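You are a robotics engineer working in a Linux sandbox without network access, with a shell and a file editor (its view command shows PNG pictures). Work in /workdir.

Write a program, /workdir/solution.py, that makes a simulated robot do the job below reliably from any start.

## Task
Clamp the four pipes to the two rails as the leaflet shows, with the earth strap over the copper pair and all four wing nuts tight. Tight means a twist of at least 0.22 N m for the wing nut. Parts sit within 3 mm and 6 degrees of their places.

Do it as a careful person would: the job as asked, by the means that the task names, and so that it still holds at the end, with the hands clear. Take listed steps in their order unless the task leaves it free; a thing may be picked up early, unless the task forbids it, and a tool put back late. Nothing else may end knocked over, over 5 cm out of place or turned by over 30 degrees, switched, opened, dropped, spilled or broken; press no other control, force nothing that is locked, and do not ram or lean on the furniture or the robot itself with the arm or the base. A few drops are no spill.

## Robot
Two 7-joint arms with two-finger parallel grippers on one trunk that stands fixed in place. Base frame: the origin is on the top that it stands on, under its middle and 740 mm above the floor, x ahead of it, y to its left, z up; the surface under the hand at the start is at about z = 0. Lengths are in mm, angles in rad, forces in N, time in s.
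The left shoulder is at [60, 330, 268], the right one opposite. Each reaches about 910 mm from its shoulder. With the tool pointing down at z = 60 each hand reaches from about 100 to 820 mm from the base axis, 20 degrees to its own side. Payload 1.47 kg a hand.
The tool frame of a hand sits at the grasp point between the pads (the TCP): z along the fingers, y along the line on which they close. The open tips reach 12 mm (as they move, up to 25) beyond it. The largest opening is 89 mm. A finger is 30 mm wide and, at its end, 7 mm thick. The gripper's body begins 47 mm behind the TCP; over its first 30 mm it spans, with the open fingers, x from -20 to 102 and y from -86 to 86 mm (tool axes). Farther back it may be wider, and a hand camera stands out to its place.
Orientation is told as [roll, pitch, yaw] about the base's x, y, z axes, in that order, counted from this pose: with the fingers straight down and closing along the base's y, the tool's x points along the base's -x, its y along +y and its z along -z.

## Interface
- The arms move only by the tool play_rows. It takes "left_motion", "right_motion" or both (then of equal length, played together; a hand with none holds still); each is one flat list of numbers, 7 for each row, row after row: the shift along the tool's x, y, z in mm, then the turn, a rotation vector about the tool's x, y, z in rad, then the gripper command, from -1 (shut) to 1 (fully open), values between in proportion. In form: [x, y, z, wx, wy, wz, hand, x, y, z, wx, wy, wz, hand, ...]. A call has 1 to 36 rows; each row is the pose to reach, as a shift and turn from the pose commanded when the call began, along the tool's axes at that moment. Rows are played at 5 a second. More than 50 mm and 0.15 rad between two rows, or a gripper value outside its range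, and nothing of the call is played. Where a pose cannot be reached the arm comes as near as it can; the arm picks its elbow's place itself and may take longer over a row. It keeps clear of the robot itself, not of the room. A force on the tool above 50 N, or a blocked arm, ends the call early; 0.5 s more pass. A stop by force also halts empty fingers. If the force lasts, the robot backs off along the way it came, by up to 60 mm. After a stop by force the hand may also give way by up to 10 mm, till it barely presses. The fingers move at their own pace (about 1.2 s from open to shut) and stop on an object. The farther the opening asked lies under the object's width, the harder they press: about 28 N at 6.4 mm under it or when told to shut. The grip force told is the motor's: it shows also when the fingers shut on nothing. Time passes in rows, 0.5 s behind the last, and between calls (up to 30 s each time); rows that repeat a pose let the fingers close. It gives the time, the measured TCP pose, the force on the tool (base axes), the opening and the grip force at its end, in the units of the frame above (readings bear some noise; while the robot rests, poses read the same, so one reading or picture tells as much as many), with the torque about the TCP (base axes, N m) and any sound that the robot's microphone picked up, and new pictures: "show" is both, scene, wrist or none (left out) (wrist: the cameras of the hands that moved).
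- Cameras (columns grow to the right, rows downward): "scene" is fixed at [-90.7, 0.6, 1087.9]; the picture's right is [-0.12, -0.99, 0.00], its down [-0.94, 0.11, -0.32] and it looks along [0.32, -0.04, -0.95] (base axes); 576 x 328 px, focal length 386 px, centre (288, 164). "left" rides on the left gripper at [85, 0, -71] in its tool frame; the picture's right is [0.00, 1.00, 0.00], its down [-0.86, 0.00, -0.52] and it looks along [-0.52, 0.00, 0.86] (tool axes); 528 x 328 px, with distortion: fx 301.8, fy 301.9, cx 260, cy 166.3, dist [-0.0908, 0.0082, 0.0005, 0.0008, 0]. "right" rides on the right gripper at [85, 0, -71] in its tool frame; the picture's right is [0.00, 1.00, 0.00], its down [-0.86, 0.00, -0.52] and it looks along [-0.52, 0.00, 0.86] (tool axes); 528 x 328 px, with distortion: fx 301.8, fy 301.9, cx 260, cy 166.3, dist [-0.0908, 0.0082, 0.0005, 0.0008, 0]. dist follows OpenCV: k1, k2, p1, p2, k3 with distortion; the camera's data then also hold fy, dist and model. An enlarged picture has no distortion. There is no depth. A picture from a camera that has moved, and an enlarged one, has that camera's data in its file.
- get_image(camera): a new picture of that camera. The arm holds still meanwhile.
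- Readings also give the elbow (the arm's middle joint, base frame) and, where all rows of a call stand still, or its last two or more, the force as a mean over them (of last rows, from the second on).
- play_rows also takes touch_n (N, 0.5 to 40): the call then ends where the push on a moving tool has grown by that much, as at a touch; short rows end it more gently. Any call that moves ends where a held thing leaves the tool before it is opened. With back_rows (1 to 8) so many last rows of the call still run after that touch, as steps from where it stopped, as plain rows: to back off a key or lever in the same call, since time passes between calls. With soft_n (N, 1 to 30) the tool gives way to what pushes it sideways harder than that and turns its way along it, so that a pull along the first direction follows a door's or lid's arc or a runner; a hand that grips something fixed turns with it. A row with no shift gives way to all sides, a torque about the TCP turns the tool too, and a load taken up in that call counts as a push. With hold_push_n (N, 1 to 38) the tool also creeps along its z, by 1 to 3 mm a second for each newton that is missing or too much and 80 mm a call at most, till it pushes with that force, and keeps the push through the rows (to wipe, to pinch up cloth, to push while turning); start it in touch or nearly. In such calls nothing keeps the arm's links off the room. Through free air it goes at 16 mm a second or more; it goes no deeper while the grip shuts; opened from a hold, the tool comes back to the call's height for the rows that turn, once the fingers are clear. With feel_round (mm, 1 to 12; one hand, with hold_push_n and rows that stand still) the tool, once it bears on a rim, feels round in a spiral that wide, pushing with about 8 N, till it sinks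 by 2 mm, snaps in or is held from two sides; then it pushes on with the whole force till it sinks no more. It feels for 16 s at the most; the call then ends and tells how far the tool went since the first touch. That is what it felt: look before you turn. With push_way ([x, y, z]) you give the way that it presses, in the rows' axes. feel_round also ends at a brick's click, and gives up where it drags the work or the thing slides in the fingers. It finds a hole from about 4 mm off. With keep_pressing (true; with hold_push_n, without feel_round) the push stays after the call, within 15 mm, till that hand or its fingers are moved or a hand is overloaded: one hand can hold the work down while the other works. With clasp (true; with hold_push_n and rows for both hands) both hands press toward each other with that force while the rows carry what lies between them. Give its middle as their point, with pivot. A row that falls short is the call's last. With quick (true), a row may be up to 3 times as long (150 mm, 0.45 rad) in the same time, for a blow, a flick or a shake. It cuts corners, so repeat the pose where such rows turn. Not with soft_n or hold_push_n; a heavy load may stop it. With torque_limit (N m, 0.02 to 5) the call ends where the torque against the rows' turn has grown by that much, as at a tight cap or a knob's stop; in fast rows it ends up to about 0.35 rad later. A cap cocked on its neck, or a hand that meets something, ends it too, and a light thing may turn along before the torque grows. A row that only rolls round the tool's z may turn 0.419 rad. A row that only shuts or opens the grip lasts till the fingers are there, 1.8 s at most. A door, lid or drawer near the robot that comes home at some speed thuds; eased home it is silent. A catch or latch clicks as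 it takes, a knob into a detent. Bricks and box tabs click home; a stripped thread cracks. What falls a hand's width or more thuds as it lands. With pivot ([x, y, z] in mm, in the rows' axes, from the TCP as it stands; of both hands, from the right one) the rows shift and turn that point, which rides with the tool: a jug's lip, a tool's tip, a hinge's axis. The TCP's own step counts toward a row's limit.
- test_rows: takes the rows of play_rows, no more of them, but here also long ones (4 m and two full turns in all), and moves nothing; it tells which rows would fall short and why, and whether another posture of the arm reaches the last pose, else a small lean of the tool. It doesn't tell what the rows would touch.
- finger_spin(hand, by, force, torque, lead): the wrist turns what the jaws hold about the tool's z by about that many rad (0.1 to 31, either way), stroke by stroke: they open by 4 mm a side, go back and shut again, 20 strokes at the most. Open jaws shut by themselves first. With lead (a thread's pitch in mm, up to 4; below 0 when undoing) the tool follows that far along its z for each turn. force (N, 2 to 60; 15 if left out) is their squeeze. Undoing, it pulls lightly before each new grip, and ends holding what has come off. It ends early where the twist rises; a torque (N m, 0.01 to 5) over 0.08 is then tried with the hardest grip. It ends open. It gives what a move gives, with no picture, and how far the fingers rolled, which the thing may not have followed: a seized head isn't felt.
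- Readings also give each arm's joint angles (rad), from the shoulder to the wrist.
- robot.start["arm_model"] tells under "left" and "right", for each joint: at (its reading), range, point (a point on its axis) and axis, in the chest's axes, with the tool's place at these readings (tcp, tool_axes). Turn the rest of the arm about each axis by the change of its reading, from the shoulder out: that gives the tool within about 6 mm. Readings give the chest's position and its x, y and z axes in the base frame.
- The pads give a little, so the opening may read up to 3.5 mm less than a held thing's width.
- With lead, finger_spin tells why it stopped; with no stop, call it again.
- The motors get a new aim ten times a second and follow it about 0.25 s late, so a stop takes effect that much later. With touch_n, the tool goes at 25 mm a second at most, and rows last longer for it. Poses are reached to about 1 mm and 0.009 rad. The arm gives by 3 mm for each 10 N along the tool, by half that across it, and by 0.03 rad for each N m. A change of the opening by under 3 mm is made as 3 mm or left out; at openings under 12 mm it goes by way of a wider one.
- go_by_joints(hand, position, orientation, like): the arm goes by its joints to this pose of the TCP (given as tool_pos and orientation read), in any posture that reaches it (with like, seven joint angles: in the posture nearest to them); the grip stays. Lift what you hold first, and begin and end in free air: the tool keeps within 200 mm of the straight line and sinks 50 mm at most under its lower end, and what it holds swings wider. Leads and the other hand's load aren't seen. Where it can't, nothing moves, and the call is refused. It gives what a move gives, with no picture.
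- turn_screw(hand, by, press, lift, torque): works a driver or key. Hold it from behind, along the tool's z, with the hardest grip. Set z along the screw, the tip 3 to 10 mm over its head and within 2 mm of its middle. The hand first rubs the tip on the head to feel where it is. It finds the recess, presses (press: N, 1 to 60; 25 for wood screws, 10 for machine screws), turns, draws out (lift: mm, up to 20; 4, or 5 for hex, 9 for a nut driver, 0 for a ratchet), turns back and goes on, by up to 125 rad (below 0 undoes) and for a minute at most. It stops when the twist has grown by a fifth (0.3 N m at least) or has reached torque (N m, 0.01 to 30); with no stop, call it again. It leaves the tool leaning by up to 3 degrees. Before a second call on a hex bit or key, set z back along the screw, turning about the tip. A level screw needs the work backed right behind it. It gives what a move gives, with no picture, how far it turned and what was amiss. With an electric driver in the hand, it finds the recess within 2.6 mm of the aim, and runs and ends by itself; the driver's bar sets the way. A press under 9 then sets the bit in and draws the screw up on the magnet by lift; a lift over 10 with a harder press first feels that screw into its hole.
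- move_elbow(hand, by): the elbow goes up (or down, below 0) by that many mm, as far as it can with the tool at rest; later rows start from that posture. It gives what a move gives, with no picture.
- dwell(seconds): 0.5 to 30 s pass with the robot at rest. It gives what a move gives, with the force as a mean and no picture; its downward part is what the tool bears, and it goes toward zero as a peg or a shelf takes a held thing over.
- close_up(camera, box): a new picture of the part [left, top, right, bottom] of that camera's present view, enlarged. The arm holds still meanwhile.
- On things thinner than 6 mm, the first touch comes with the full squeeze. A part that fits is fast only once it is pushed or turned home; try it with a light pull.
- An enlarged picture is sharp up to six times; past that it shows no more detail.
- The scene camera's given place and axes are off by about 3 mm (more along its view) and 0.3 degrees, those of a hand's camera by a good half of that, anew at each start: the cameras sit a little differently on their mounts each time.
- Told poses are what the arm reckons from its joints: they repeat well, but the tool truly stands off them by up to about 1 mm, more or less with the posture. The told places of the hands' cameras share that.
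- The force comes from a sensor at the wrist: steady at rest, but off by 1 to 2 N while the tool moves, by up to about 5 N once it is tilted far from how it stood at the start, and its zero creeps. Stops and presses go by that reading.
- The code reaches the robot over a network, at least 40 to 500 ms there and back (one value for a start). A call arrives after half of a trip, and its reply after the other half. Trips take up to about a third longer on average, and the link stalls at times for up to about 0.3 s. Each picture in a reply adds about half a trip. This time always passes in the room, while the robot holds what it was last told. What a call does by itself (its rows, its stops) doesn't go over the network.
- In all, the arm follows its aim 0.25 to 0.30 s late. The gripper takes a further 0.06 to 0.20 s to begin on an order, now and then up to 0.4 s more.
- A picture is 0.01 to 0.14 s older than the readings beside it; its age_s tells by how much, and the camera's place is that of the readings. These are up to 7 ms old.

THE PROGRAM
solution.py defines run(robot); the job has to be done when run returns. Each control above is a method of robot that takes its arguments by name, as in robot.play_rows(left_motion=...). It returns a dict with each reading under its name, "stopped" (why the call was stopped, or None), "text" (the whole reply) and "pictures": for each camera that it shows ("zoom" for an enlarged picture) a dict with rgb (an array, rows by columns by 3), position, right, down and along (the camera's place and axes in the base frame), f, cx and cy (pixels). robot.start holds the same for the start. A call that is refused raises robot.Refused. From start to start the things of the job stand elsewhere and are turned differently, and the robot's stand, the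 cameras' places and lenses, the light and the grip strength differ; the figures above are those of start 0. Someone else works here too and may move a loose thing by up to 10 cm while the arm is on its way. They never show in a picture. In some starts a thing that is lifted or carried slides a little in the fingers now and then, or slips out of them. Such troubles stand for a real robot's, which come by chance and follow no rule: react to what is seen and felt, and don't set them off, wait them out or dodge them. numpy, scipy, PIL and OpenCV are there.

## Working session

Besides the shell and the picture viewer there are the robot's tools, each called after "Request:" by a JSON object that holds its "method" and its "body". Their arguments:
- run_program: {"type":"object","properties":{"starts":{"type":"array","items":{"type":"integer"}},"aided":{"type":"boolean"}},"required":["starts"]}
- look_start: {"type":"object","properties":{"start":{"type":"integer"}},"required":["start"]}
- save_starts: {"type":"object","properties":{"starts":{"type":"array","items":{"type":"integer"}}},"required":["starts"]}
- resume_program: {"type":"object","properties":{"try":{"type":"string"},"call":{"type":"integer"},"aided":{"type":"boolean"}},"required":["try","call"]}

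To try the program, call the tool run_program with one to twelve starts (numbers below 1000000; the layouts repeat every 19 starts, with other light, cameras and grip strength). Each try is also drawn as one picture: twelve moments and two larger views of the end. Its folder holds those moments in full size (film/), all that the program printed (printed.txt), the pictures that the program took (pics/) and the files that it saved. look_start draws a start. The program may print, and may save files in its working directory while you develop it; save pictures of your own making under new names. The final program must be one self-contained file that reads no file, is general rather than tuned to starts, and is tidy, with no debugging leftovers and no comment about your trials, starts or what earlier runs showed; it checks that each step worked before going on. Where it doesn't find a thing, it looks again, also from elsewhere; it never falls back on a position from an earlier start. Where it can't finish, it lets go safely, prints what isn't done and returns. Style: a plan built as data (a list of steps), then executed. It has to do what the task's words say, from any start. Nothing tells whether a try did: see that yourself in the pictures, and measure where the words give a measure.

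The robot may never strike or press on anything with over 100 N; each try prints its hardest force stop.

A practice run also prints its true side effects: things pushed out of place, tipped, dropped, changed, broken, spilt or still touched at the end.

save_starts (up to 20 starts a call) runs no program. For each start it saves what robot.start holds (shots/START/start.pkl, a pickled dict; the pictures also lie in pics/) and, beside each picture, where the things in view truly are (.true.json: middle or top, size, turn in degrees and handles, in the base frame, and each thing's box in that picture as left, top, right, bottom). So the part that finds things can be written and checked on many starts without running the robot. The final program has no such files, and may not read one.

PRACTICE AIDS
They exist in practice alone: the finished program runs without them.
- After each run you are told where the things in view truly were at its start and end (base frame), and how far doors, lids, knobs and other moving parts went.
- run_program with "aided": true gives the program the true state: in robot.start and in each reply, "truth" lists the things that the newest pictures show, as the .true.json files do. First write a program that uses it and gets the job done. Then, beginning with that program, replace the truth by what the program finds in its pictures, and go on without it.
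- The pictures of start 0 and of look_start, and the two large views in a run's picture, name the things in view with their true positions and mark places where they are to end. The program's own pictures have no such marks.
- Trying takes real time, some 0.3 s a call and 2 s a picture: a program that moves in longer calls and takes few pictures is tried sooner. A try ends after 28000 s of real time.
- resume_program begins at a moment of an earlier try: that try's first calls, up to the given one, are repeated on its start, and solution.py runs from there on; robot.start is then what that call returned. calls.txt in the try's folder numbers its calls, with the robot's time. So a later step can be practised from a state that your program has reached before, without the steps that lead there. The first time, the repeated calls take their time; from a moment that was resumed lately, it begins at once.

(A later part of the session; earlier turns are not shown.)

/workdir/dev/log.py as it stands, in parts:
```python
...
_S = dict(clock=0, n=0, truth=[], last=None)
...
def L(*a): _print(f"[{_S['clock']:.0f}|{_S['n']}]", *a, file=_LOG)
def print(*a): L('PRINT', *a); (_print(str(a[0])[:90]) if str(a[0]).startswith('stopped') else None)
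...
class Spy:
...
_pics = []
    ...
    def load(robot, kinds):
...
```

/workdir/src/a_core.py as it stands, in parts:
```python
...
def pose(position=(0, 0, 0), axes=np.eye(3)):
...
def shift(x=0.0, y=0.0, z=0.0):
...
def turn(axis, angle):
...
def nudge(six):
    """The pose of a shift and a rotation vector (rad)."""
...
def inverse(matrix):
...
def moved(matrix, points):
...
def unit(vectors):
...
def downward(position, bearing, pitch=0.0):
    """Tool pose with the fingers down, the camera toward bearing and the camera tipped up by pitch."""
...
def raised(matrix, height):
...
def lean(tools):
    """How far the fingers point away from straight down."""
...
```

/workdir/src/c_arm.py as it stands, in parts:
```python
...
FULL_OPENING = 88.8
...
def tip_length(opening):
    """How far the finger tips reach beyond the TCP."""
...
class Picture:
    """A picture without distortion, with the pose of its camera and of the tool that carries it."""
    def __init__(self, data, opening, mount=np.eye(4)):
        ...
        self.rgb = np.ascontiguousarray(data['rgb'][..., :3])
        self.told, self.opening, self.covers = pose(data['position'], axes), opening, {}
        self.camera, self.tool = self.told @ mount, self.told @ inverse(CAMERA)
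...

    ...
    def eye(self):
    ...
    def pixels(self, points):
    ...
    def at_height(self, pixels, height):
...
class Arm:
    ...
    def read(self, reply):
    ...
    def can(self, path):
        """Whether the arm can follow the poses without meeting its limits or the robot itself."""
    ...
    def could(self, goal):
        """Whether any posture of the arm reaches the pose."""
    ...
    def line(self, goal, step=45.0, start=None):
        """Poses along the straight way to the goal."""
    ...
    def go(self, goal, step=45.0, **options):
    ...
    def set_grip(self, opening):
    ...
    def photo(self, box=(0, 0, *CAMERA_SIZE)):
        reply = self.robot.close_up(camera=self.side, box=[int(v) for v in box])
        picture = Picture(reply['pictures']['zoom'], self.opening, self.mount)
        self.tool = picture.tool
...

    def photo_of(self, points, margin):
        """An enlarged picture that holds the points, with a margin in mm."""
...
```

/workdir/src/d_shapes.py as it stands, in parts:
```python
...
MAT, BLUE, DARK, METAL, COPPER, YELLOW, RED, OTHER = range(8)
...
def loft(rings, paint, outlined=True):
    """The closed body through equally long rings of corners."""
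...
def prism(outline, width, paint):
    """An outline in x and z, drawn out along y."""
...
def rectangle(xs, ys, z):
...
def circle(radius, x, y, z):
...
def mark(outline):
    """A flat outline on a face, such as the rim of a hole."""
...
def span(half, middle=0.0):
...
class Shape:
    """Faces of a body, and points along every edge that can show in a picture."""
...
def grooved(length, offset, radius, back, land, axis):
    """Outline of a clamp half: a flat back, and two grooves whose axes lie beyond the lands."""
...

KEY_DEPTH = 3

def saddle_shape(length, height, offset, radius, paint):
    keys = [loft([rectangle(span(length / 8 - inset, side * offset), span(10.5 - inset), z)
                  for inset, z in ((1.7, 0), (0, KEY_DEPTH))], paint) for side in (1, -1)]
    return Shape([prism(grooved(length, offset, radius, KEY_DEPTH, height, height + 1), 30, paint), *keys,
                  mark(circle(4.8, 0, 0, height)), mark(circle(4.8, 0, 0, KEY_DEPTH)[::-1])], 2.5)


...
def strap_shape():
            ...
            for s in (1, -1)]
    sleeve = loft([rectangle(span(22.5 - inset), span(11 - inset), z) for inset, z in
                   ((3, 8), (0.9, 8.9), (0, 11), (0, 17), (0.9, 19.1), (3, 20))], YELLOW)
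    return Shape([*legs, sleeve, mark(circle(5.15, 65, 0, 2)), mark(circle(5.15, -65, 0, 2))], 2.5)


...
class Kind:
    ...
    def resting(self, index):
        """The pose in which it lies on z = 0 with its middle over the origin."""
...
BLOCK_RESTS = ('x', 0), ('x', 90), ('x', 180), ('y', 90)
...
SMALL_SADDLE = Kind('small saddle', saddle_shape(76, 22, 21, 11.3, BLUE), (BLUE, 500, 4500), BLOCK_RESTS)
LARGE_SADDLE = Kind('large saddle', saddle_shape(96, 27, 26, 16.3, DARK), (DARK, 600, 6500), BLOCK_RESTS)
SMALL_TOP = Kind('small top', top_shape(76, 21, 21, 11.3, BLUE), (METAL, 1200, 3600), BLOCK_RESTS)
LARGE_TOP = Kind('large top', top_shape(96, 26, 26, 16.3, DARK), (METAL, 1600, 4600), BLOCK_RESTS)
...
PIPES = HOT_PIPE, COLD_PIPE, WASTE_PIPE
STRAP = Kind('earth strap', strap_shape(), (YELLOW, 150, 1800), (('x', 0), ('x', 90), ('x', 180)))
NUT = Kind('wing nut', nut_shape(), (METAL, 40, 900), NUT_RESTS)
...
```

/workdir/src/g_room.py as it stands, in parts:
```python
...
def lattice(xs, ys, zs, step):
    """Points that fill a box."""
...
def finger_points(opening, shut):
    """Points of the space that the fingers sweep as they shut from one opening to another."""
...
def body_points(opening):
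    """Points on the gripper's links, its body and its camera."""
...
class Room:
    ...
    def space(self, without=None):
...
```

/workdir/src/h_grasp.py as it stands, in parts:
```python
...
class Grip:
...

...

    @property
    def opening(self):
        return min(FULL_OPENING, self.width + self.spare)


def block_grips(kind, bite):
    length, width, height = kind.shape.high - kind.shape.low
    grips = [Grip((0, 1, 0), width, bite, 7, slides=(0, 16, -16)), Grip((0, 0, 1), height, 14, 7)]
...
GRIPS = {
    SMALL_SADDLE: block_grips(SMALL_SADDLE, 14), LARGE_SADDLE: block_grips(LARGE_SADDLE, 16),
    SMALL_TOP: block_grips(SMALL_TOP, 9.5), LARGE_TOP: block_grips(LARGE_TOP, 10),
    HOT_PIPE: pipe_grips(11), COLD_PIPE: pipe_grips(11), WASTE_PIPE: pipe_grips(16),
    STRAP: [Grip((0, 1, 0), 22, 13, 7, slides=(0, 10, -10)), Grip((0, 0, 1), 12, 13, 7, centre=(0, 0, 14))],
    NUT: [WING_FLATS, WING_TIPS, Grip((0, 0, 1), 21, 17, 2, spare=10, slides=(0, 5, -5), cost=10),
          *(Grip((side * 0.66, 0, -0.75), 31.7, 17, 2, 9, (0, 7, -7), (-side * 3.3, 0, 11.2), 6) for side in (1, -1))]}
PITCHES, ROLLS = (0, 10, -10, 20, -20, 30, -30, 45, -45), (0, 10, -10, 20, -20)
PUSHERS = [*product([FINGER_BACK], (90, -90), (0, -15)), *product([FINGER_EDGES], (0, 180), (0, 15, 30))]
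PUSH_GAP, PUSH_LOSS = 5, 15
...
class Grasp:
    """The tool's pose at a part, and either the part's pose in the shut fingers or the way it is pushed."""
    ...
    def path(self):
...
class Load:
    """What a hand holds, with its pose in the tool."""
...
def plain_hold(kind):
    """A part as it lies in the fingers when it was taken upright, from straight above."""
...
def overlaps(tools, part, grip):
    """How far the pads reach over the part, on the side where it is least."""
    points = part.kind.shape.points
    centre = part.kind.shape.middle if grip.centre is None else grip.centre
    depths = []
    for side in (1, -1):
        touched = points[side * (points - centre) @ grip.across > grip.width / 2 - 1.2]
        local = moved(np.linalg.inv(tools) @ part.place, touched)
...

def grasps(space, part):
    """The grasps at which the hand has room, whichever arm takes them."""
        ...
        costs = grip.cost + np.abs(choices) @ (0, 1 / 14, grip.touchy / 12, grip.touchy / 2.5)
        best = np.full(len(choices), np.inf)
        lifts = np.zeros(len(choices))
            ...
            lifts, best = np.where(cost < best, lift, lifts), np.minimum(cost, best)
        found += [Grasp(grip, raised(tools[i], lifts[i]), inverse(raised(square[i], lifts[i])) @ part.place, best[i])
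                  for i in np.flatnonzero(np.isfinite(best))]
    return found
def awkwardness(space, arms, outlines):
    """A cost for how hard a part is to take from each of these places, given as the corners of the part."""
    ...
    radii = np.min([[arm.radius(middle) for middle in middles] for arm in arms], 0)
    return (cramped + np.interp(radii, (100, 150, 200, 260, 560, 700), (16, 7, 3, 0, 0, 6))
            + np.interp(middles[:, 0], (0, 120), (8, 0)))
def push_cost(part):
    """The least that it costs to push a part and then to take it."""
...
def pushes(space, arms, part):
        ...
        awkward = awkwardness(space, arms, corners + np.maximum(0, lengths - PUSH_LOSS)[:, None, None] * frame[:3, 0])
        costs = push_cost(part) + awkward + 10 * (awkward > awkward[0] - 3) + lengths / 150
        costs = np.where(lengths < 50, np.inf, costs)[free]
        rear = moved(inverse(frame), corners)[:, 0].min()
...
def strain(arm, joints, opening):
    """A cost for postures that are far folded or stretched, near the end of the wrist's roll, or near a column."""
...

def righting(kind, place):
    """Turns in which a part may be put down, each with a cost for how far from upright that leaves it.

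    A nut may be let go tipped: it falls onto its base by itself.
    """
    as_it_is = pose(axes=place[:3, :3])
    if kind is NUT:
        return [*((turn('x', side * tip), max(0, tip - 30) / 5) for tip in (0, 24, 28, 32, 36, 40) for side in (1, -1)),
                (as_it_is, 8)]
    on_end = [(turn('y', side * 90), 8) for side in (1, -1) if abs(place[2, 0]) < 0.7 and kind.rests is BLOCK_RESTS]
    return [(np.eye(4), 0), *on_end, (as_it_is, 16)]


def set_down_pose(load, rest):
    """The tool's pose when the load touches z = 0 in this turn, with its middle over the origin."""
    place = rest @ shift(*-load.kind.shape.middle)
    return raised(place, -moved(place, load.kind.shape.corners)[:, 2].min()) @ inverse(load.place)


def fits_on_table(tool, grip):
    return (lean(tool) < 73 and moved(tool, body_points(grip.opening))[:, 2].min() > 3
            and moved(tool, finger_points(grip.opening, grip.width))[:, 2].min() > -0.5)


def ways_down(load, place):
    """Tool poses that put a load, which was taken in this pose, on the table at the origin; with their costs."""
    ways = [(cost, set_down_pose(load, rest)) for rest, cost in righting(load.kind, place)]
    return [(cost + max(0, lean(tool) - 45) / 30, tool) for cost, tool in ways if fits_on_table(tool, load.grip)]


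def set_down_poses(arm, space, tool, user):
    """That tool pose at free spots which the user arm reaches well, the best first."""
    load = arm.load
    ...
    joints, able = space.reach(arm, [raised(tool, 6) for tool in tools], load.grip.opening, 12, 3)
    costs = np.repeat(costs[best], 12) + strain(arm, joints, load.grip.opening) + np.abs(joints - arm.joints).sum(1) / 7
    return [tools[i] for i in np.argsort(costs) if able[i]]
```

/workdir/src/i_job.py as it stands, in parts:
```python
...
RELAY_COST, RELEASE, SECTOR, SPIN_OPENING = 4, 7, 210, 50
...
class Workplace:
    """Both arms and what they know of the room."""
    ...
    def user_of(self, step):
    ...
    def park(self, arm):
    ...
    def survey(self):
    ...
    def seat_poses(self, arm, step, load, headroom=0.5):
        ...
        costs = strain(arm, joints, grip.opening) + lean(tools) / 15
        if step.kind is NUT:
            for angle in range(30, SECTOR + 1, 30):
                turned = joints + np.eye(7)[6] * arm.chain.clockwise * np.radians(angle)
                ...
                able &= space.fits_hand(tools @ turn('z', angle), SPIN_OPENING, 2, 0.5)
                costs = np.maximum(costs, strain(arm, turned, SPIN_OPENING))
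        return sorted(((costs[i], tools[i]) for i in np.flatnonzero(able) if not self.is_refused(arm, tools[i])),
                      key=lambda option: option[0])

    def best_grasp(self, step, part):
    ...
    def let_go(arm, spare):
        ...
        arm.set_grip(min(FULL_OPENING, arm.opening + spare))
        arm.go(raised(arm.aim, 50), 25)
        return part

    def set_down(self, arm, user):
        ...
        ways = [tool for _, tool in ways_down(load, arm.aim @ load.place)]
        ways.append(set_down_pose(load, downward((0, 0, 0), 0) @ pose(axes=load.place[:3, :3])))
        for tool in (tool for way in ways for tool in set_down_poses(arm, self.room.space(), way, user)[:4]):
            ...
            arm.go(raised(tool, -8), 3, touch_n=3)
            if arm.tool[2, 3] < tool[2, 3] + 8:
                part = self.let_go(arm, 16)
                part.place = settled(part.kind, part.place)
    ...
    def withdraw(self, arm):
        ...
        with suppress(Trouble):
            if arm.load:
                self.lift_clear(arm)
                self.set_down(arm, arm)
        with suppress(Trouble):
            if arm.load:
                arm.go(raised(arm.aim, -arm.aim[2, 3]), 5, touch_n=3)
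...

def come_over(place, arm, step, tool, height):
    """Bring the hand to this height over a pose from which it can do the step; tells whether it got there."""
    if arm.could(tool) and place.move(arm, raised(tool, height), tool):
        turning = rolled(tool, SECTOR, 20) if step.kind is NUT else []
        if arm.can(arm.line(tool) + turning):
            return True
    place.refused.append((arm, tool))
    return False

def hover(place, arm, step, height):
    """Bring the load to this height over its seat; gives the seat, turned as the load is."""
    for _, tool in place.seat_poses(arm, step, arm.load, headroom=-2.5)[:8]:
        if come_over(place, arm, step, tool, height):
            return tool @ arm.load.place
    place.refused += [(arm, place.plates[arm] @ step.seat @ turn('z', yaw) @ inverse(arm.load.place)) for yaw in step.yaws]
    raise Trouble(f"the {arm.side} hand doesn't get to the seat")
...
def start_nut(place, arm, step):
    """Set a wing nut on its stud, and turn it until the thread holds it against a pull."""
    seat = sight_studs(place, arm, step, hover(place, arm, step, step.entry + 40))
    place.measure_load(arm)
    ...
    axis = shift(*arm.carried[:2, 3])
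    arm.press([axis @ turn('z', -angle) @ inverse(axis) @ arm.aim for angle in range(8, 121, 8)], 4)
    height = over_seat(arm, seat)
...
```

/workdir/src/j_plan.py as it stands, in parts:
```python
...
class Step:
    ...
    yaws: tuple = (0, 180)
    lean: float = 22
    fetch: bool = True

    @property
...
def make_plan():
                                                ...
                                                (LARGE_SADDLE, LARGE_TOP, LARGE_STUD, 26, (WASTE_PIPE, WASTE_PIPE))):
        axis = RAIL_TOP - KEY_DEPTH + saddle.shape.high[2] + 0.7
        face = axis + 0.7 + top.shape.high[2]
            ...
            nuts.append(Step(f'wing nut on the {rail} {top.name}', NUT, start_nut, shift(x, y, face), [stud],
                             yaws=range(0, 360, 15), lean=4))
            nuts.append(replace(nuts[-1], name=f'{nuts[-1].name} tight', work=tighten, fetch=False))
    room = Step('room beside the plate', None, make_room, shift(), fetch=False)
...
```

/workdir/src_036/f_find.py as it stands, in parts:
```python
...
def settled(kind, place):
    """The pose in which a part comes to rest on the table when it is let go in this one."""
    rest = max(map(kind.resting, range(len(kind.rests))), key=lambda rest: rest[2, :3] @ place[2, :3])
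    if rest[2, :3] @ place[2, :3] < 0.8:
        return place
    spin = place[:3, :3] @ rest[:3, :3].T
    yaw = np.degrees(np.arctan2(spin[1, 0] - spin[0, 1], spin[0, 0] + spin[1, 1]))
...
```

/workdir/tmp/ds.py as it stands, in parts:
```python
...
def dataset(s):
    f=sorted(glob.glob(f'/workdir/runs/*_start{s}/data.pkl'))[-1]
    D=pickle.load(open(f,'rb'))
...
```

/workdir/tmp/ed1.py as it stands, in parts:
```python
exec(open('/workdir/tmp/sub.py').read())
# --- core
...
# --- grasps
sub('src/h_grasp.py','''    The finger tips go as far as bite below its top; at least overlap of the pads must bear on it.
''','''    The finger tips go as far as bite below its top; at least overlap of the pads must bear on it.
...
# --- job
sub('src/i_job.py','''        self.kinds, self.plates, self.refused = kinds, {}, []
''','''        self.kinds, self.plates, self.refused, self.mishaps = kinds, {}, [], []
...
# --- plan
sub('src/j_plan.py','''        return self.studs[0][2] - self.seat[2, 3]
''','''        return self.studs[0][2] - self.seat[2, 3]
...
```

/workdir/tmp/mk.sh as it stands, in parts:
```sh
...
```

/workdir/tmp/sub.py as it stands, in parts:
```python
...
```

View /workdir/tmp/a.png

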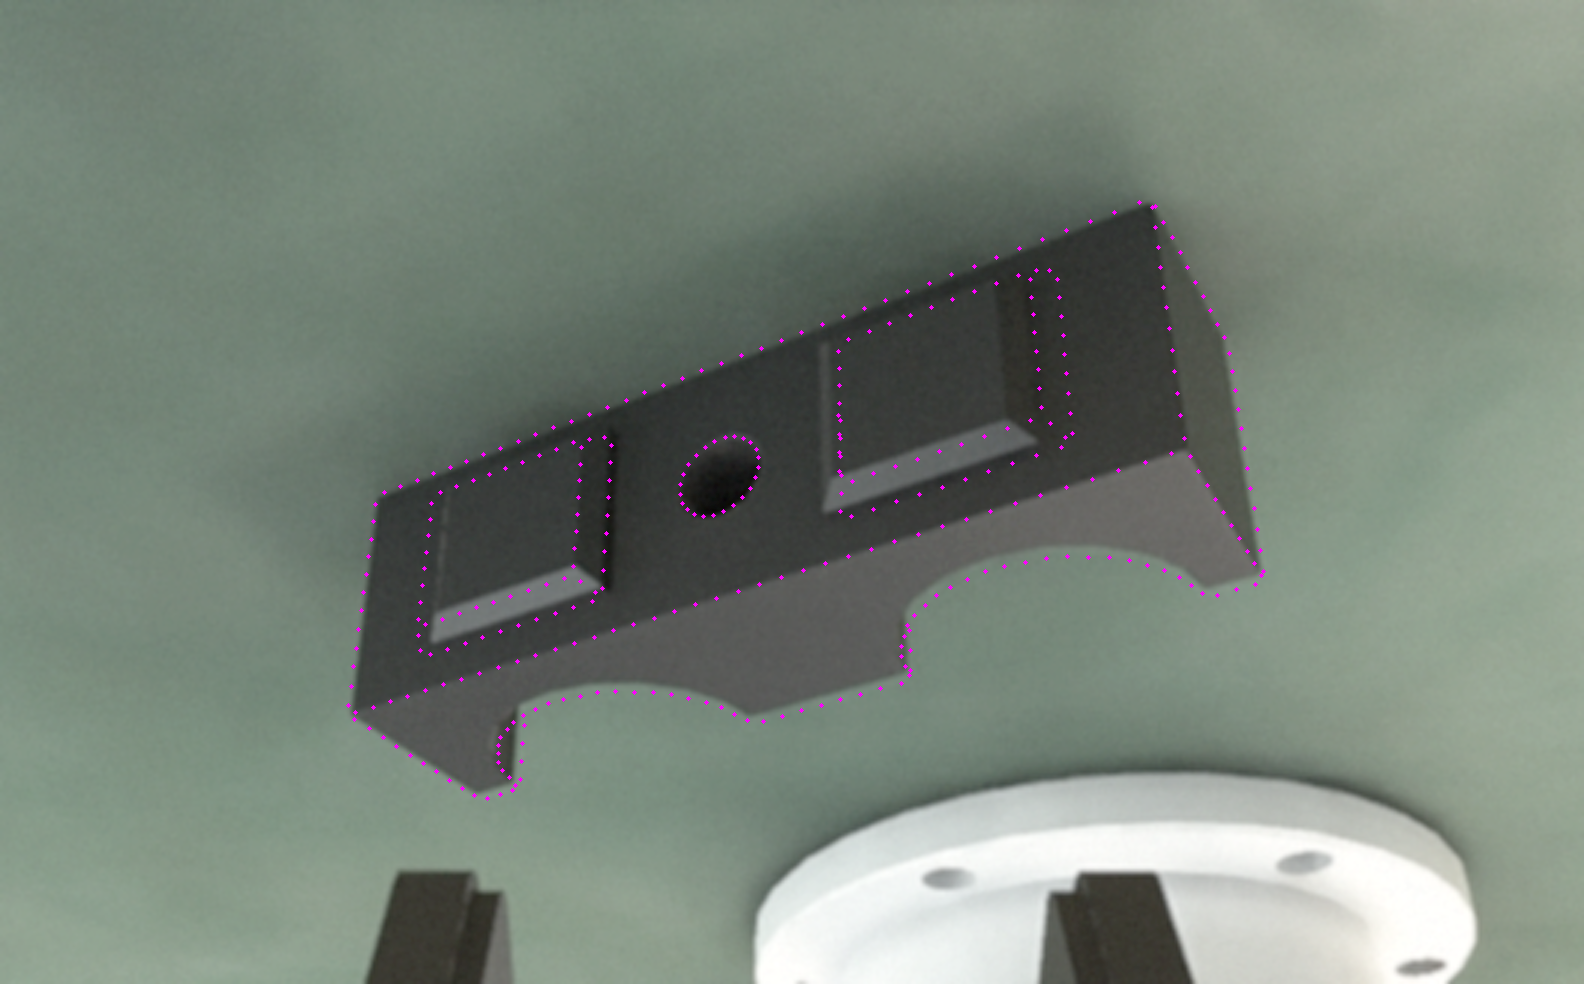

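```bash
cd /workdir/tmp; cat > t3.py <<'EOF'
from t2 import *
p=pic(ps[202]); s=sight(p,LARGE_SADDLE,(215,-367,0),14,[1])
def make(v):
    h,d,x0,x1,w,ins,ax,r=v
    keys=[loft([rectangle(span((x1-x0)/2-i,side*(x0+x1)/2),span(w-i),z) for i,z in ((ins,3-d),(0,3))],DARK) for side in (1,-1)]
    return Shape([prism(grooved(96,26,r,3,h,h+ax),30,DARK),*keys,mark(circle(4.8,0,0,h)),mark(circle(4.8,0,0,3)[::-1])],2.5)
v=np.array([26.3,3.5,12.5,34,10,1.7,1,16.3]); place=s.place
def score(v):
    sh=make(v); pl,b=fit([p],sh,place,(2,2,1,.5,.5,1),1.5); m=match_edges(p,sh,pl,0.8)
    return -np.minimum(np.abs(m.gaps),0.7).mean(),b,pl
best=score(v)
for step in (0.6,0.3,0.3,0.15):
    for i in range(len(v)):
        for sg in (1,-1):
            while True:
                w=v.copy(); w[i]+=sg*step; sc=score(w)
                if sc[0]>best[0]+1e-4: v,best=w,sc
                else: break
    place=best[2]; print(v,best[:2],moved(place,(0,0,13)))
cv2.imwrite('a.png',over(p,make(v),place,s=2))
EOF
python3 t3.py
```

```text
[25.1  4.1 13.7 34.6 10.6  1.7  1.  16.3] (np.float64(-0.17496626505823393), np.float64(0.8630584056281794)) [ 213.5 -366.6   13.6]
[25.1  4.1 13.4 34.6 10.6  1.7  1.  16.3] (np.float64(-0.16062494385560233), np.float64(0.8907950031455065)) [ 213.6 -366.6   13.7]
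[25.1  4.1 13.4 34.6 10.3  1.7  1.  16.3] (np.float64(-0.16049052999726426), np.float64(0.8976203327161952)) [ 213.6 -366.6   13.7]
[25.2  4.2 13.4 34.6 10.3  1.7  0.8 16.4] (np.float64(-0.1512516289830821), np.float64(0.8948954001787652)) [ 213.5 -366.6   13.6]
```

```bash
cd /workdir && python3 - <<'EOF'
import glob,re,collections
import numpy as np
np.set_printoptions(precision=2,suppress=True,linewidth=200)
D=collections.defaultdict(list)
for f in sorted(glob.glob('runs/04[26]_start*/log.txt')):
    t=open(f).read().split('\n')
    for l in t:
        m=re.match(r'\[(\d+)\|(\d+)\] PICK (.*?) (left|right) w ([\d.]+)',l)
        if m: kind=m[3]
        m=re.match(r'.*seated ([-\d.]+)',l)
        if m: s=float(m[1])
        m=re.match(r'.*confirm \[(.*?)\] ([\d.]+)',l)
        if m: D[kind].append([s,*np.array(m[1].split(),float)[:3],float(m[2])])
        m=re.match(r'.*inspect (.*?) \[(.*?)\] moved .* q([\d.]+) up1',l)
        if m: D['i '+m[1]].append([np.array(m[2].split(),float)[2],float(m[3])])
for k,v in D.items(): print(k,len(v),np.median(v,0),np.std(v,0))
EOF
python3 -c "
import json;d=json.load(open('/workdir/shots/0/pics/000_scene.true.json')) if __import__('os').path.exists('/workdir/shots/0/pics/000_scene.true.json') else None
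print(str(d)[:1500])"; ls shots/0 shots/0/*
```

```text
i small saddle 26 [10.7   0.99] [0.24 0.03]
small saddle 24 [-0.4  -0.4  -0.2  -0.9   0.97] [0.56 0.56 0.36 0.42 0.02]
i large saddle 32 [13.   0.9] [3.29 0.08]
large saddle 21 [-0.7  -0.1   0.1  -1.1   0.94] [0.54 0.43 0.38 0.41 0.03]
i hot pipe 10 [17.   0.9] [0.09 0.03]
hot pipe 10 [ 0.15 -0.15  0.    0.    0.68] [0.3  0.47 0.38 0.   0.04]
i cold pipe 10 [17.    0.91] [0.08 0.04]
cold pipe 10 [ 0.05  0.   -0.05  0.    0.71] [0.26 0.23 0.27 0.   0.06]
i waste pipe 20 [22.1   0.93] [0.18 0.03]
waste pipe 20 [ 0.35  0.05 -0.15  0.    0.64] [0.31 0.41 0.36 0.   0.07]
i small top 22 [10.4   0.88] [0.27 0.02]
small top 20 [-0.3   0.15 -0.05 -0.15  0.8 ] [0.95 1.08 0.4  0.6  0.06]
i large top 20 [13.    0.96] [0.14 0.03]
large top 20 [-0.9  -0.45  0.   -0.45  0.88] [0.54 0.99 0.71 0.72 0.05]
i earth strap 11 [9.9  0.76] [0.26 0.03]
earth strap 9 [-1.3   0.4   0.2  -1.5   0.77] [0.55 0.69 0.69 0.35 0.02]
i wing nut 49 [10.5   0.69] [0.13 0.05]
{'time_s': 0.0, 'things': [{'name': 'small clamp saddle', 'centre': [145.0, -122.0, 11.0], 'size': [76.0, 30.0, 22.0], 'yaw': 8.0, 'tilt': 0, 'foot_top_z': [0.0, 22.0], 'box': [313, 188, 331, 217]}, {'name': 'small clamp top', 'centre': [332.0, -246.0, 11.0], 'size': [76.0, 30.0, 21.0], 'yaw': 52.0, 'tilt': 0, 'foot_top_z': [0.0, 21.0], 'box': [340, 127, 367, 149]}, {'name': 'hot copper pipe', 'centre': [340.0, 203.0, 17.0], 'size': [22.0, 22.0, 200.0], 'yaw': -90.0, 'tilt': 90, 'foot_top_z': [5.0, 28.0], 'box': [199, 119, 210, 185]}, {'name': 'small clamp saddle', 'centre': [230.0, -254.0, 11.0], 'size': [76.0, 30.0, 22.0], 'yaw': 99.0, 'tilt': 0, 'foot_top_z': [0.0, 22.0], 'box': [348, 160, 377, 178]}, {'name': 'small clamp top', 'centre': [41.0, -119.0, 11.0], 'size': [76.0, 30.0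, 21.0], 'yaw': 77.0, 'tilt': 0, 'foot_top_z': [0.0, 21.0], 'box': [312, 232, 340, 247]}, {'name': 'cold copper pipe', 'centre': [340.0, 253.0, 17.0], 'size': [22.0, 22.0, 200.0], 'yaw': -90.0, 'tilt': 90, 'foot_top_z': [5.0, 28.0], 'box': [182, 121, 192, 187]}, {'name': 'large clamp saddle', 'centre': [177.0, -467.0, 14.0], 'size': [96.0, 30.0, 27.0], 'yaw': 122.0, 'tilt': 0, 'foot_top_z': [0.0, 27.0], 'box': [438, 164, 455, 175]}, {'name': 'large clamp top', 'centre': [374.0, -441.0, 13.0], 'size': [96.0, 30.0, 26.0], 'yaw': -74.0, 'tilt': 0, 'foot_top_z': [0.0, 26.0], 'box': [397, 107, 431, 129]}, {'name': 'waste pipe', 'centre': [340.0, 308.0, 22.0], 'size': [32.0, 32.0, 200.0], 'yaw': -90.0, '
shots/0/start.pkl

shots/0:
pics
start.pkl

shots/0/pics:
000_left.json
000_left.png
000_left.true.json
000_right.json
000_right.png
000_right.true.json
000_scene.json
000_scene.png
000_scene.true.json
```

```bash
cd /workdir && cp -r src src_048 && python3 - <<'EOF'
exec(open('/workdir/tmp/sub.py').read())
f='src/d_shapes.py'
sub(f,'KEY_DEPTH = 3','KEY_DEPTH = 4')
sub(f,'span(length / 8 - inset, side * offset), span(10.5 - inset)','span(10.5 - inset, side * length / 4), span(10.5 - inset)')
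sub(f,'KEY_DEPTH, height, height + 1), 30','KEY_DEPTH, height, height + 1.2), 30')
sub(f,'''    sleeve = loft([rectangle(span(22.5 - inset), span(11 - inset), z) for inset, z in
                   ((3, 8),''','''    sleeve = loft([rectangle(span(22.5 - inset), span(11 - inset), z) for inset, z in
                   ((3, 8),''')
sub('src/j_plan.py','saddle.shape.high[2] + 0.7','saddle.shape.high[2] + 1.5')
f='src/f_find.py'
sub(f,'''    if rest[2, :3] @ place[2, :3] < 0.8:
        return place
''','')
f='src/h_grasp.py'
sub(f,'''    @property
    def opening(self):
        return min(FULL_OPENING, self.width + self.spare)
''','''    @property
    def opening(self):
        return min(FULL_OPENING, self.width + self.spare)

    def middle(self, kind):
        return kind.shape.middle if self.centre is None else np.array(self.centre)
''')
sub(f,'''    points = part.kind.shape.points
    centre = part.kind.shape.middle if grip.centre is None else grip.centre
    depths = []
    for side in (1, -1):
        touched = points[side * (points - centre) @ grip.across''','''    points, depths = part.kind.shape.points, []
    for side in (1, -1):
        touched = points[side * (points - grip.middle(part.kind)) @ grip.across''')
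between_(f,'def grasps(space, part):','''        best = np.full(len(choices), np.inf)''','''def pinched(tool, part, grip):
    """The part's pose in the tool, once the pads have turned it square and brought it to the middle."""
    held = inverse(tool) @ part.place
    centre, across = moved(held, grip.middle(part.kind)), held[:3, :3] @ grip.across
    axis = np.cross(across, (0, np.sign(across[1]), 0))
    return nudge(np.r_[centre * (1, 0, 1), unit(axis) * np.arcsin(np.linalg.norm(axis))]) @ shift(*-centre) @ held


def grasps(space, part):
    """The grasps at which the hand has room, whichever arm takes them."""
    points, found = moved(part.place, part.kind.shape.points), []
    for grip in GRIPS[part.kind]:
        across = part.place[:3, :3] @ grip.across
        slope = np.degrees(np.arcsin(across[2].clip(-1, 1)))
        choices = np.array([choice for choice in product((0, 180), grip.slides, PITCHES, ROLLS)
                            if abs(choice[3] - slope) < 27])
        if not len(choices):
            continue
        frame = shift(*moved(part.place, grip.middle(part.kind))[:2]) @ turn('z', np.degrees(np.arctan2(-across[0], across[1])))
        along = moved(inverse(frame), points)[:, 0]
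        tops = {slide: min(points[:, 2].max(), points[np.abs(along - slide) < 14.5, 2].max(initial=0) + 1)
                for slide in grip.slides}
        deep = shift(z=grip.bite / 2 - tip_length(grip.width))
        tools = np.array([frame @ shift(slide, 0, tops[slide] - grip.bite / 2) @ turn('x', roll)
                          @ downward((0, 0, 0), flip, pitch) @ deep for flip, slide, pitch, roll in choices])
        askew = np.abs(choices[:, 3] - (slope - np.clip(slope, -12, 12)))
        costs = grip.cost + np.abs(choices) @ (0, 1 / 14, grip.touchy / 12, grip.touchy / 10) + 0.3 * grip.touchy * askew
''')
sub(f,'''        found += [Grasp(grip, raised(tools[i], lifts[i]), inverse(raised(square[i], lifts[i])) @ part.place, best[i])
                  for i in np.flatnonzero(np.isfinite(best))]''','''        for i in np.flatnonzero(np.isfinite(best)):
            tool = raised(tools[i], lifts[i])
            found.append(Grasp(grip, tool, pinched(tool, part, grip), best[i]))''')
sub(f,'(0, 10, -10, 20, -20)\nPUSHERS','(0, 10, -10, 20, -20, 30, -30)\nPUSHERS')
sub(f,'np.interp(radii, (100, 150, 200, 260, 560, 700), (16, 7, 3, 0, 0, 6))','np.interp(radii, (70, 100, 150, 200, 260, 560, 700), (40, 16, 7, 3, 0, 0, 6))')
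sub(f,'''        costs = push_cost(part) + awkward + 10 * (awkward > awkward[0] - 3) + lengths / 150
''','''        astray = np.max([awkwardness(space, arms, corners + (slides + side * frame[:3, 1])[:, None]) for side in (20, -20)], 0)
        costs = (push_cost(part) + awkward + 10 * (awkward > awkward[0] - 3) + lengths / 150
                 + np.maximum.accumulate((astray - awkward[0]).clip(0) * (lengths > 10)) / 4)
''')
between_(f,'def righting(kind, place):','def set_down_poses(','''def righting(kind, place):
    """Turns in which a part may be put down, the best first, with a cost for how far from upright it then lies.

    A part that is let go tipped falls over by itself.
    """
    def either_way(axis, angle, cost):
        return [(turn(axis, side * angle), cost) for side in (1, -1)]

    as_it_is = pose(axes=settled(kind, place)[:3, :3])
    if kind is NUT:
        return [*(way for tip in (0, 24, 28, 32, 36, 40) for way in either_way('x', tip, max(0, tip - 30) / 5)), (as_it_is, 8)]
    ways = [(np.eye(4), 0), *either_way('x', 41, 4) * (kind not in PIPES), *either_way('x', 126, 9) * (kind is STRAP)]
    return [*ways, *either_way('y', 90, 8) * int(abs(place[2, 0]) < 0.7 and kind.rests is BLOCK_RESTS), (as_it_is, 16)]


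def set_down_pose(load, rest):
    """The tool's pose when the load is over the origin, in this turn and as low as the hand can open; and its height."""
    place, grip = rest @ shift(*-load.kind.shape.middle), load.grip
    tool = raised(place, -moved(place, load.kind.shape.corners)[:, 2].min()) @ inverse(load.place)
    height = max(0, 3 - moved(tool, body_points(grip.opening))[:, 2].min(),
                 -0.5 - moved(tool, finger_points(grip.opening, grip.width))[:, 2].min())
    return raised(tool, height), height


def ways_down(load, place):
    """Tool poses that put a load, which was taken in this pose, on the table at the origin; with their costs."""
    ways = [(cost, *set_down_pose(load, rest)) for rest, cost in righting(load.kind, place)]
    return [(cost + height / 4 + max(0, lean(tool) - 45) / 30, tool) for cost, tool, height in ways
            if lean(tool) < 73 and height <= (0 if load.kind is NUT else 15)]


''')
f='src/i_job.py'
sub(f,"ways.append(set_down_pose(load, downward((0, 0, 0), 0) @ pose(axes=load.place[:3, :3])))","ways.append(set_down_pose(load, downward((0, 0, 0), 0) @ pose(axes=load.place[:3, :3]))[0])")
sub(f,'''            if arm.tool[2, 3] < tool[2, 3] + 8:
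''','''            if arm.tool[2, 3] < tool[2, 3] - 2.5:
                arm.go(raised(tool, -1))
            if arm.tool[2, 3] < tool[2, 3] + 8:
''')
sub(f,'''        arm.go(raised(arm.aim, 50), 25)
        return part''','''        if abs(arm.aim[2, 1]) > 0.4:
            arm.go(arm.aim @ shift(z=-30), 10)
        arm.go(raised(arm.aim, 50), 25)
        return part''')
sub(f,'''            for angle in range(30, SECTOR + 1, 30):''','''            for angle in range(30, step.sweep + 1, 30):''')
sub(f,'''        if step.kind is NUT:
            for angle''','''        if step.kind is NUT:
            for angle''')
sub(f,'''                costs = np.maximum(costs, strain(arm, turned, SPIN_OPENING))
''','''                costs = np.maximum(costs, strain(arm, turned, SPIN_OPENING))
            outward = self.plates[arm][:3, 0] * np.sign(step.seat[0, 3])
            costs += 2 * step.fetch * (1 + tools[:, :3, 0] @ outward)
''')
sub(f,'''def come_over(place, arm, step, tool, height):
    """Bring the hand to this height over a pose from which it can do the step; tells whether it got there."""
    if arm.could(tool) and place.move(arm, raised(tool, height), tool):
        turning = rolled(tool, SECTOR, 20) if step.kind is NUT else []
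        if arm.can(arm.line(tool) + turning):
            return True
''','''def come_over(place, arm, step, tool, height, back=0):
    """Bring the hand over and behind a pose from which it can do the step; tells whether it got there."""
    if arm.could(tool) and place.move(arm, raised(tool, height) @ shift(-back), tool):
        if arm.can(arm.line(tool) + rolled(tool, step.sweep, 20)):
            return True
''')
sub(f,'''def hover(place, arm, step, height):
    """Bring the load to this height over its seat; gives the seat, turned as the load is."""
    for _, tool in place.seat_poses(arm, step, arm.load, headroom=-2.5)[:8]:
        if come_over(place, arm, step, tool, height):
            return tool @ arm.load.place
''','''def hover(place, arm, step, height, back=0):
    """Bring the load over and behind its seat; gives the seat, turned as the load is."""
    for _, tool in place.seat_poses(arm, step, arm.load, headroom=-2.5)[:8]:
        if come_over(place, arm, step, tool, height, back):
            return tool @ arm.load.place
''')
sub(f,'''    """Set a wing nut on its stud, and turn it until the thread holds it against a pull."""
    seat = sight_studs(place, arm, step, hover(place, arm, step, step.entry + 40))''','''    """Set a wing nut on its stud, and turn it until the thread holds it against a pull."""
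    seat = sight_studs(place, arm, step, hover(place, arm, step, step.entry + 30, back=60))''')
sub(f,"for angle in range(8, 121, 8)], 4)","for angle in range(8, step.sweep + 1, 8)], 4)")
f='src/j_plan.py'
sub(f,'''    lean: float = 22
''','''    lean: float = 22
    sweep: int = 0
''')
sub(f,"yaws=range(0, 360, 15), lean=4))","yaws=range(0, 360, 15), lean=4, sweep=120))")
sub(f,"work=tighten, fetch=False))","work=tighten, sweep=SECTOR, fetch=False))")
sub(f,'''            if arm.load:
                place.set_down(arm, place.user_of(step))
''','''            if arm.load:
                if not any(place.seat_poses(user, step, plain_hold(step.kind)) for user in place.arms):
                    place.refused.clear()
                place.set_down(arm, place.user_of(step))
''')
EOF
cat tmp/sim.py; cd tmp; timeout 500 python3 sim.py 0 3 5 2>&1 | tail -70 | cut -c1-200
```

```text
"""offline walk through the plan of a layout"""
from st import *
import sys,time
def ini(k): return k.name[0]+k.name.split()[-1][:3]
def handle(place,step,part,tag):
    for n in range(7):
        t=time.time(); g=place.best_grasp(step,part)
        if g is None: print('   NONE',tag,ini(part.kind),part.middle[:2].round()); return False
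        kind='push' if g.held is None else 'direct' if g.direct else 'relay'
        if g.cost>7 and not (part.kind is NUT and g.cost<11 and kind=='relay') or kind=='push' or tag: print('  ',tag,ini(part.kind),part.middle[:2].round(),kind,g.arm.side[0],'w',g.grip.width,f'b{heading(g.tool):.0f} l{lean(g.tool):.0f} c{g.cost:.1f}',np.round(g.push[:2]) if kind=='push' else '')
        if kind=='direct': return True
        if kind=='push':
            part.place=shift(*(np.array(g.push)-12*unit(np.array(g.push))))@part.place; place.detours['push']+=1
            if tag: return True
            continue
        g.arm.load=Load(part.kind,g.held,g.grip); g.arm.aim=raised(g.tool,60); place.room.loose.remove(part)
        ways=[tool for _,tool in ways_down(g.arm.load,g.tool@g.held)]
        tool=next((t for way in ways for t in set_down_poses(g.arm,place.room.space(),way,place.user_of(step))[:1]),None)
        g.arm.load=None; g.arm.aim=g.arm.parking
        if tool is None: print('   NO ROOM'); return False
        part.place=settled(part.kind,tool@g.held); place.room.loose.append(part); place.detours['relay']+=not tag
        if tag: return True
    print('   LOOP',step.name); return False
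for s in map(int,sys.argv[1:]):
    place,plan=layout(s); print('==',s,place.room.fixtures[-1][1][:2,3].round(),[a.side for a in place.plates],flush=True)
    for kind in set(place.kinds):
        for p in sorted((p for p in place.room.loose if p.kind is kind),key=lambda p:-p.quality)[place.wanted(kind):]: place.room.loose.remove(p)
    for step in plan:
        place.detours=Counter()
        if step.kind is None:
            for _ in range(12):
                o=[(place.best_grasp(step,p),p) for p in place.room.loose if hemmed_in(place,p)]
                o=[(g.cost,p) for g,p in o if g]
                if not o: break
                handle(place,step,min(o,key=lambda x:x[0])[1],'room')
        elif step.fetch:
            o=[(place.best_grasp(step,p),p) for p in place.room.loose if p.kind is step.kind]
            if not o: print('   MISSING',step.name); continue
            part=min(o,key=lambda x:x[0].cost if x[0] else 99)[1]
            handle(place,step,part,'')
            if part in place.room.loose: place.room.loose.remove(part)
            part.place=place.room.fixtures[-1][1]@step.seat; place.room.mounted.append(part)
    sys.stdout.flush()
== 0 [340.  -9.] ['left', 'right']
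   room wnut [420. 157.] relay l w 39 b101 l10 c12.3 
   room wnut [452.  30.] relay l w 31.7 b-9 l0 c21.6 
    stop [  41. -117.] direct l w 76.0 b-13 l10 c7.3 
    wnut [520. 290.] relay l w 39 b123 l0 c14.9 
    wnut [560. 330.] relay l w 39 b3 l10 c15.2 
    wnut [ 81. -11.] push l w 0 b-41 l15 c16.5 [56. 64.]
    wnut [129.  44.] relay l w 39 b-146 l10 c11.8 
    wnut [  30. -236.] relay r w 31.7 b157 l45 c26.6 
== 3 [340. -10.] ['left', 'right']
   room wnut [ 472. -126.] relay r w 39 b-48 l0 c7.6 
   room wnut [198. -78.] relay l w 39 b-144 l0 c7.6 
   room wnut [310. 153.] push l w 0 b-76 l21 c18.8 [-133.  -23.]
   room wnut [189. 132.] relay r w 39 b-155 l0 c8.1 
== 5 [340.  89.] ['left', 'right']
   room wnut [449.   5.] relay l w 21 b-5 l0 c25.5 
    wnut [ 32. 174.] relay l w 39 b-143 l0 c12.3 
    wnut [ 84. 412.] push l w 0 b81 l45 c30.7 [153. -24.]
    wnut [225. 390.] relay l w 39 b-54 l30 c14.8 
```

```bash
cd /workdir/tmp; cat > t1.py <<'EOF'
from st import *
place,plan=layout(0)
step=plan[-2]
for idx in range(5):
    part=Sighting(NUT,shift(520,290)@turn('z',30)@NUT.resting(idx),0.9); place.room.loose.append(part)
    g=place.best_grasp(step,part); load=Load(NUT,g.held,g.grip)
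    print(idx,part.place[2,:3].round(2).tolist(),g.grip.width,P(g.tool),round(g.cost,1),g.direct,[(round(c,1),round(lean(t))) for c,t in ways_down(load,g.tool@g.held)])
    place.room.loose.remove(part)
for kind in (SMALL_SADDLE,LARGE_SADDLE,SMALL_TOP,LARGE_TOP,STRAP):
  step=next(s for s in plan if s.kind is kind)
  for idx in range(len(kind.rests)):
    part=Sighting(kind,shift(480,290)@turn('z',30)@kind.resting(idx),0.9); place.room.loose.append(part)
    g=place.best_grasp(step,part); load=Load(kind,g.held,g.grip)
    print(kind.name,idx,g.grip.width,P(g.tool),round(g.cost,1),g.direct,[(round(c,1),round(lean(t)),settled(kind,t@g.held)[2,:3].round().tolist()) for c,t in ways_down(load,g.tool@g.held)][:2])
    place.room.loose.remove(part)
EOF
python3 t1.py
```

```text
0 [0.0, 0.98, -0.17] 39 [524.4 282.4  24.7] b120 l0 14.9 False [(8.0, 0)]
1 [0.0, 0.92, -0.39] 39 [524.1 282.9  25.1] b120 l0 15.1 False [(8.0, 0)]
2 [0.0, 0.0, 1.0] 4 [520.  290.   36.1] b30 l0 5.7 True [(0.0, 0), (0.0, 0), (0.0, 24), (0.0, 24), (0.0, 28), (0.0, 28), (0.4, 32), (0.4, 32), (1.2, 36), (1.2, 36), (2.0, 40), (2.0, 40), (8.0, 0)]
3 [0.17, 0.97, -0.17] 39 [524.4 282.4  24.7] b118 l0 15.6 False [(8.0, 0)]
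4 [-0.17, 0.97, -0.17] 39 [524.4 282.4  24.7] b122 l0 15.6 False [(8.0, 0)]
small saddle 0 30.0 [480.  290.   32.6] b30 l0 3.0 True [(0.0, 0, [0.0, 0.0, 1.0]), (np.float64(5.6), 41, [0.0, 0.0, 1.0])]
small saddle 1 22.0 [480.  290.   40.9] b30 l0 13.0 False [(np.float64(5.0), 49, [0.0, 0.0, 1.0]), (16.0, 0, [0.0, 1.0, 0.0])]
small saddle 2 30.0 [474.8 287.   31.6] b-150 l20 17.4 False [(np.float64(8.8), 70, [-1.0, 0.0, 0.0]), (16.0, 20, [0.0, 0.0, -1.0])]
small saddle 3 30.0 [499.1 301.   85.6] b30 l20 11.0 False [(np.float64(0.8), 70, [0.0, 0.0, 1.0]), (16.0, 20, [-1.0, 0.0, 0.0])]
large saddle 0 30.0 [480.  290.   35.6] b30 l0 2.8 True [(0.0, 0, [0.0, 0.0, 1.0]), (np.float64(5.0), 41, [0.0, 0.0, 1.0])]
large saddle 1 27.0 [477.3 288.5  40.5] b30 l10 13.7 False [(np.float64(5.4), 50, [0.0, 0.0, 1.0]), (16.0, 10, [0.0, 1.0, 0.0])]
large saddle 2 30.0 [475.1 287.2  32.6] b-150 l20 17.1 False [(np.float64(8.8), 70, [-1.0, 0.0, 0.0]), (16.0, 20, [0.0, 0.0, -1.0])]
large saddle 3 30.0 [487.2 294.2 102.4] b30 l30 10.4 False [(np.float64(1.4), 60, [0.0, 0.0, 1.0]), (16.0, 30, [-1.0, 0.0, 0.0])]
small top 0 30.0 [480.  290.   36.1] b30 l0 3.7 True [(0.0, 0, [0.0, 0.0, 1.0]), (np.float64(4.2), 41, [0.0, 0.0, 1.0])]
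small top 1 21.0 [480.  290.   40.9] b30 l0 11.2 False [(np.float64(4.2), 49, [0.0, 0.0, 1.0]), (16.0, 0, [0.0, 1.0, 0.0])]
small top 2 30.0 [485.9 293.4  34.9] b30 l20 17.7 False [(np.float64(8.8), 70, [0.0, 0.0, 1.0]), (16.0, 20, [0.0, 0.0, -1.0])]
small top 3 30.0 [488.6 295.   88.5] b30 l30 11.4 False [(np.float64(1.7), 60, [0.0, 0.0, 1.0]), (np.float64(8.1), 68, [0.0, 0.0, 1.0])]
large top 0 30.0 [480.  290.   40.6] b30 l0 3.6 True [(0.0, 0, [0.0, 0.0, 1.0]), (4.0, 41, [0.0, 0.0, 1.0])]
large top 1 26.0 [480.  290.   40.8] b30 l0 11.2 False [(np.float64(4.2), 49, [0.0, 0.0, 1.0]), (16.0, 0, [0.0, 1.0, 0.0])]
large top 2 30.0 [485.8 293.4  39.4] b30 l20 17.7 False [(np.float64(8.8), 70, [0.0, 0.0, 1.0]), (16.0, 20, [0.0, 0.0, -1.0])]
large top 3 30.0 [488.5 294.9 108. ] b30 l30 10.6 False [(np.float64(1.1), 60, [0.0, 0.0, 1.0]), (np.float64(7.6), 68, [0.0, 0.0, 1.0])]
earth strap 0 22 [480.  290.   31.9] b30 l0 3.2 True [(0.0, 0, [0.0, 0.0, 1.0]), (np.float64(5.1), 41, [0.0, 0.0, 1.0])]
earth strap 1 12 [482.  286.5  33.9] b30 l0 11.4 False [(np.float64(4.1), 49, [0.0, 0.0, 1.0]), (np.float64(9.6), 36, [0.0, 1.0, 0.0])]
earth strap 2 22 [480.  290.   25.7] b30 l0 19.9 False [(np.float64(12.4), 54, [0.0, 1.0, 0.0]), (np.float64(12.4), 54, [0.0, 0.0, -1.0])]
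```

```bash
cd /workdir && python3 - <<'EOF'
exec(open('/workdir/tmp/sub.py').read())
sub('src/f_find.py','''    rest = max(map(kind.resting, range(len(kind.rests))), key=lambda rest: rest[2, :3] @ place[2, :3])
''','''    rests = [kind.resting(index) @ turn('z', twin) for index in range(len(kind.rests)) for twin in (0, 180)]
    rest = max(rests, key=lambda rest: rest[2, :3] @ place[2, :3])
''')
EOF
cd tmp; cat > t4.py <<'EOF'
from st import *
place,plan=layout(0)
part=Sighting(NUT,shift(520,290)@turn('z',30)@NUT.resting(0),0.9)
gs=sorted(grasps(place.room.space(),part),key=lambda g:g.cost)
for g in gs[:8]:
    load=Load(NUT,g.held,g.grip)
    print(g.grip.width,P(g.tool),round(g.cost,1),g.held[:3,3],[(round(lean(t)),round(h,1)) for t,h in (set_down_pose(load,r) for r,c in righting(NUT,part.place)) if lean(t)<73])
EOF
python3 t4.py; grep -n "def fits_on_table" -A4 ../src_048/h_grasp.py
```

```text
39 [524.4 282.4  24.7] b120 l0 1.0 [19.2 -0.  16.1] [(72, np.float64(52.1)), (68, np.float64(44.1)), (64, np.float64(36.0)), (60, np.float64(27.7)), (0, 0)]
39 [524.4 282.4  24.7] b-60 l0 1.0 [-19.2   0.   16.1] [(72, np.float64(2.7)), (68, 0), (64, 0), (60, 0), (0, 0)]
39 [527.9 276.3  24.7] b120 l0 1.5 [26.2 -0.  16.1] [(72, np.float64(45.4)), (68, np.float64(37.6)), (64, np.float64(29.7)), (60, np.float64(21.6)), (0, 0)]
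39 [520.9 288.4  24.7] b120 l0 1.5 [12.2 -0.  16.1] [(72, np.float64(58.7)), (68, np.float64(50.6)), (64, np.float64(42.3)), (60, np.float64(33.7)), (0, 0)]
39 [527.9 276.3  24.7] b-60 l0 1.5 [-26.2   0.   16.1] [(72, 0), (68, 0), (64, 0), (60, 0), (0, 0)]
39 [520.9 288.4  24.7] b-60 l0 1.5 [-12.2   0.   16.1] [(72, np.float64(9.4)), (68, np.float64(1.4)), (64, np.float64(0.9)), (60, np.float64(0.8)), (0, 0)]
39 [523.1 284.7  27.1] b-60 l10 3.4 [-19.5   0.   15.3] [(70, 0), (10, 0)]
39 [523.1 284.7  27.1] b120 l10 3.4 [19.5 -0.  15.3] [(70, np.float64(46.9)), (10, 0)]
226:def fits_on_table(tool, grip):
227-    return (lean(tool) < 73 and moved(tool, body_points(grip.opening))[:, 2].min() > 3
228-            and moved(tool, finger_points(grip.opening, grip.width))[:, 2].min() > -0.5)
229-
230-
```

```bash
cd /workdir && python3 - <<'EOF'
exec(open('/workdir/tmp/sub.py').read())
sub('src/h_grasp.py','''    costs = np.repeat(costs[best], 12) + strain(arm, joints, load.grip.opening) + np.abs(joints - arm.joints).sum(1) / 7
''','''    costs = np.repeat(costs[best], 12) + strain(arm, joints, load.grip.opening) + np.abs(joints - arm.joints).sum(1) / 7
    costs += np.interp(np.abs(joints[:, 6]), (0.4, 0.7), (1, 0))
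''')
EOF
cat > dev/e16.py <<'EOF'
# dataset of parts dropped on the plate
import random
DATA=[]
def overview(place):
    for arm in place.arms: place.park(arm)
    robot=place.arms[0].robot
    whole=Picture(robot.start['pictures']['scene'],0)
    px=whole.pixels(moved(place.room.fixtures[-1][1],lattice(span(125),span(180),(0,80),500)))
    low,high=px.min(0),px.max(0)
    size=whole.size*((high-low)/whole.size).max()
    c=np.clip((low+high-size)/2,0,whole.size-size)
    r=robot.close_up(camera='scene',box=[int(v) for v in np.round([*c,*(c+size)])])
    return r['pictures']['zoom']
def drop(place,step,rnd):
    ref=overview(place)
    for _ in range(6):
        place.refused=[]
        g=place.take(step,place.choose(step))
        if g.direct: break
        if g.arm.load: place.set_down(g.arm,place.user_of(step))
    arm=g.arm
    h=75 if step.kind in PIPES else step.entry+35
    seat=hover(place,arm,step,h)
    inward=(place.plates[arm]-seat)[:2,3]*rnd.uniform(0,0.7)
    arm.go(shift(inward[0]+rnd.uniform(-25,25),inward[1]+rnd.uniform(-25,25))@arm.aim)
    arm.load=None; arm.set_grip(min(88,arm.opening+25)); arm.go(raised(arm.aim,40))
    now=overview(place); truth=_S['truth']
    A,B=Picture(ref,0),Picture(now,0)
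    a,b=(np.log(cv2.GaussianBlur(p.rgb.astype(np.float32),(0,0),1.2)+10) for p in (A,B))
    d=a-b; d-=np.median(d,(0,1)); s=np.linalg.norm(d,axis=2)
    m=grown(grown(s>0.3,-1),4); n,lab,box,mid=cv2.connectedComponentsWithStats(m.astype(np.uint8))
    cv2.imwrite(f"d{len(DATA)}.jpg",np.hstack([A.rgb,B.rgb,np.dstack([np.clip(s*300,0,255)]*3).astype(np.uint8)])[:,:,::-1])
    rec=dict(kind=step.kind.name,ref=ref,now=now,truth=truth,fix=[p for _,p in place.room.fixtures],mounted=[(p.kind.name,p.place) for p in place.room.mounted],loose=[(p.kind.name,p.place) for p in place.room.loose],views=[],seat=seat)
    if n>1:
        spot=B.at_height(mid[1+box[1:,4].argmax()],35); rec['spot']=spot
        for bearing in (0,90,180,270):
            if place.view(arm,spot,200+step.kind.shape.radius,bearing,25):
                arm.photo_of(spot[None],step.kind.shape.radius+35); rec['views'].append(_pics[-1])
    DATA.append(rec); pickle.dump(DATA,open('data.pkl','wb')); L('PRINT dropped',step.kind.name,rec.get('spot'))
def _run(robot):
    rnd=random.Random(str(robot.start['left_joint angles'])+str(robot.start['pictures']['scene']['position']))
    plan=make_plan(); place=Workplace(robot,[s.kind for s in plan if s.fetch]); place.survey()
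    first,count=STAGES[rnd.randrange(len(STAGES))]; L('PRINT stage',first)
    try:
        for step in plan[:first]: carry_out(place,step); print('done:',step.name)
        for step in [s for s in plan[first:] if s.fetch][:count]:
            try: drop(place,step,rnd)
            except Trouble as t:
                print('trouble',t)
                for arm in place.arms: place.withdraw(arm)
    except Trouble as t: print('stopped',t)
STAGES=[(0,4),(2,6),(5,4),(9,5),(9,5),(14,4),(14,4)]
KEEP=False
EOF
tmp/mk.sh log e16
```

```text
2389 solution.py
```

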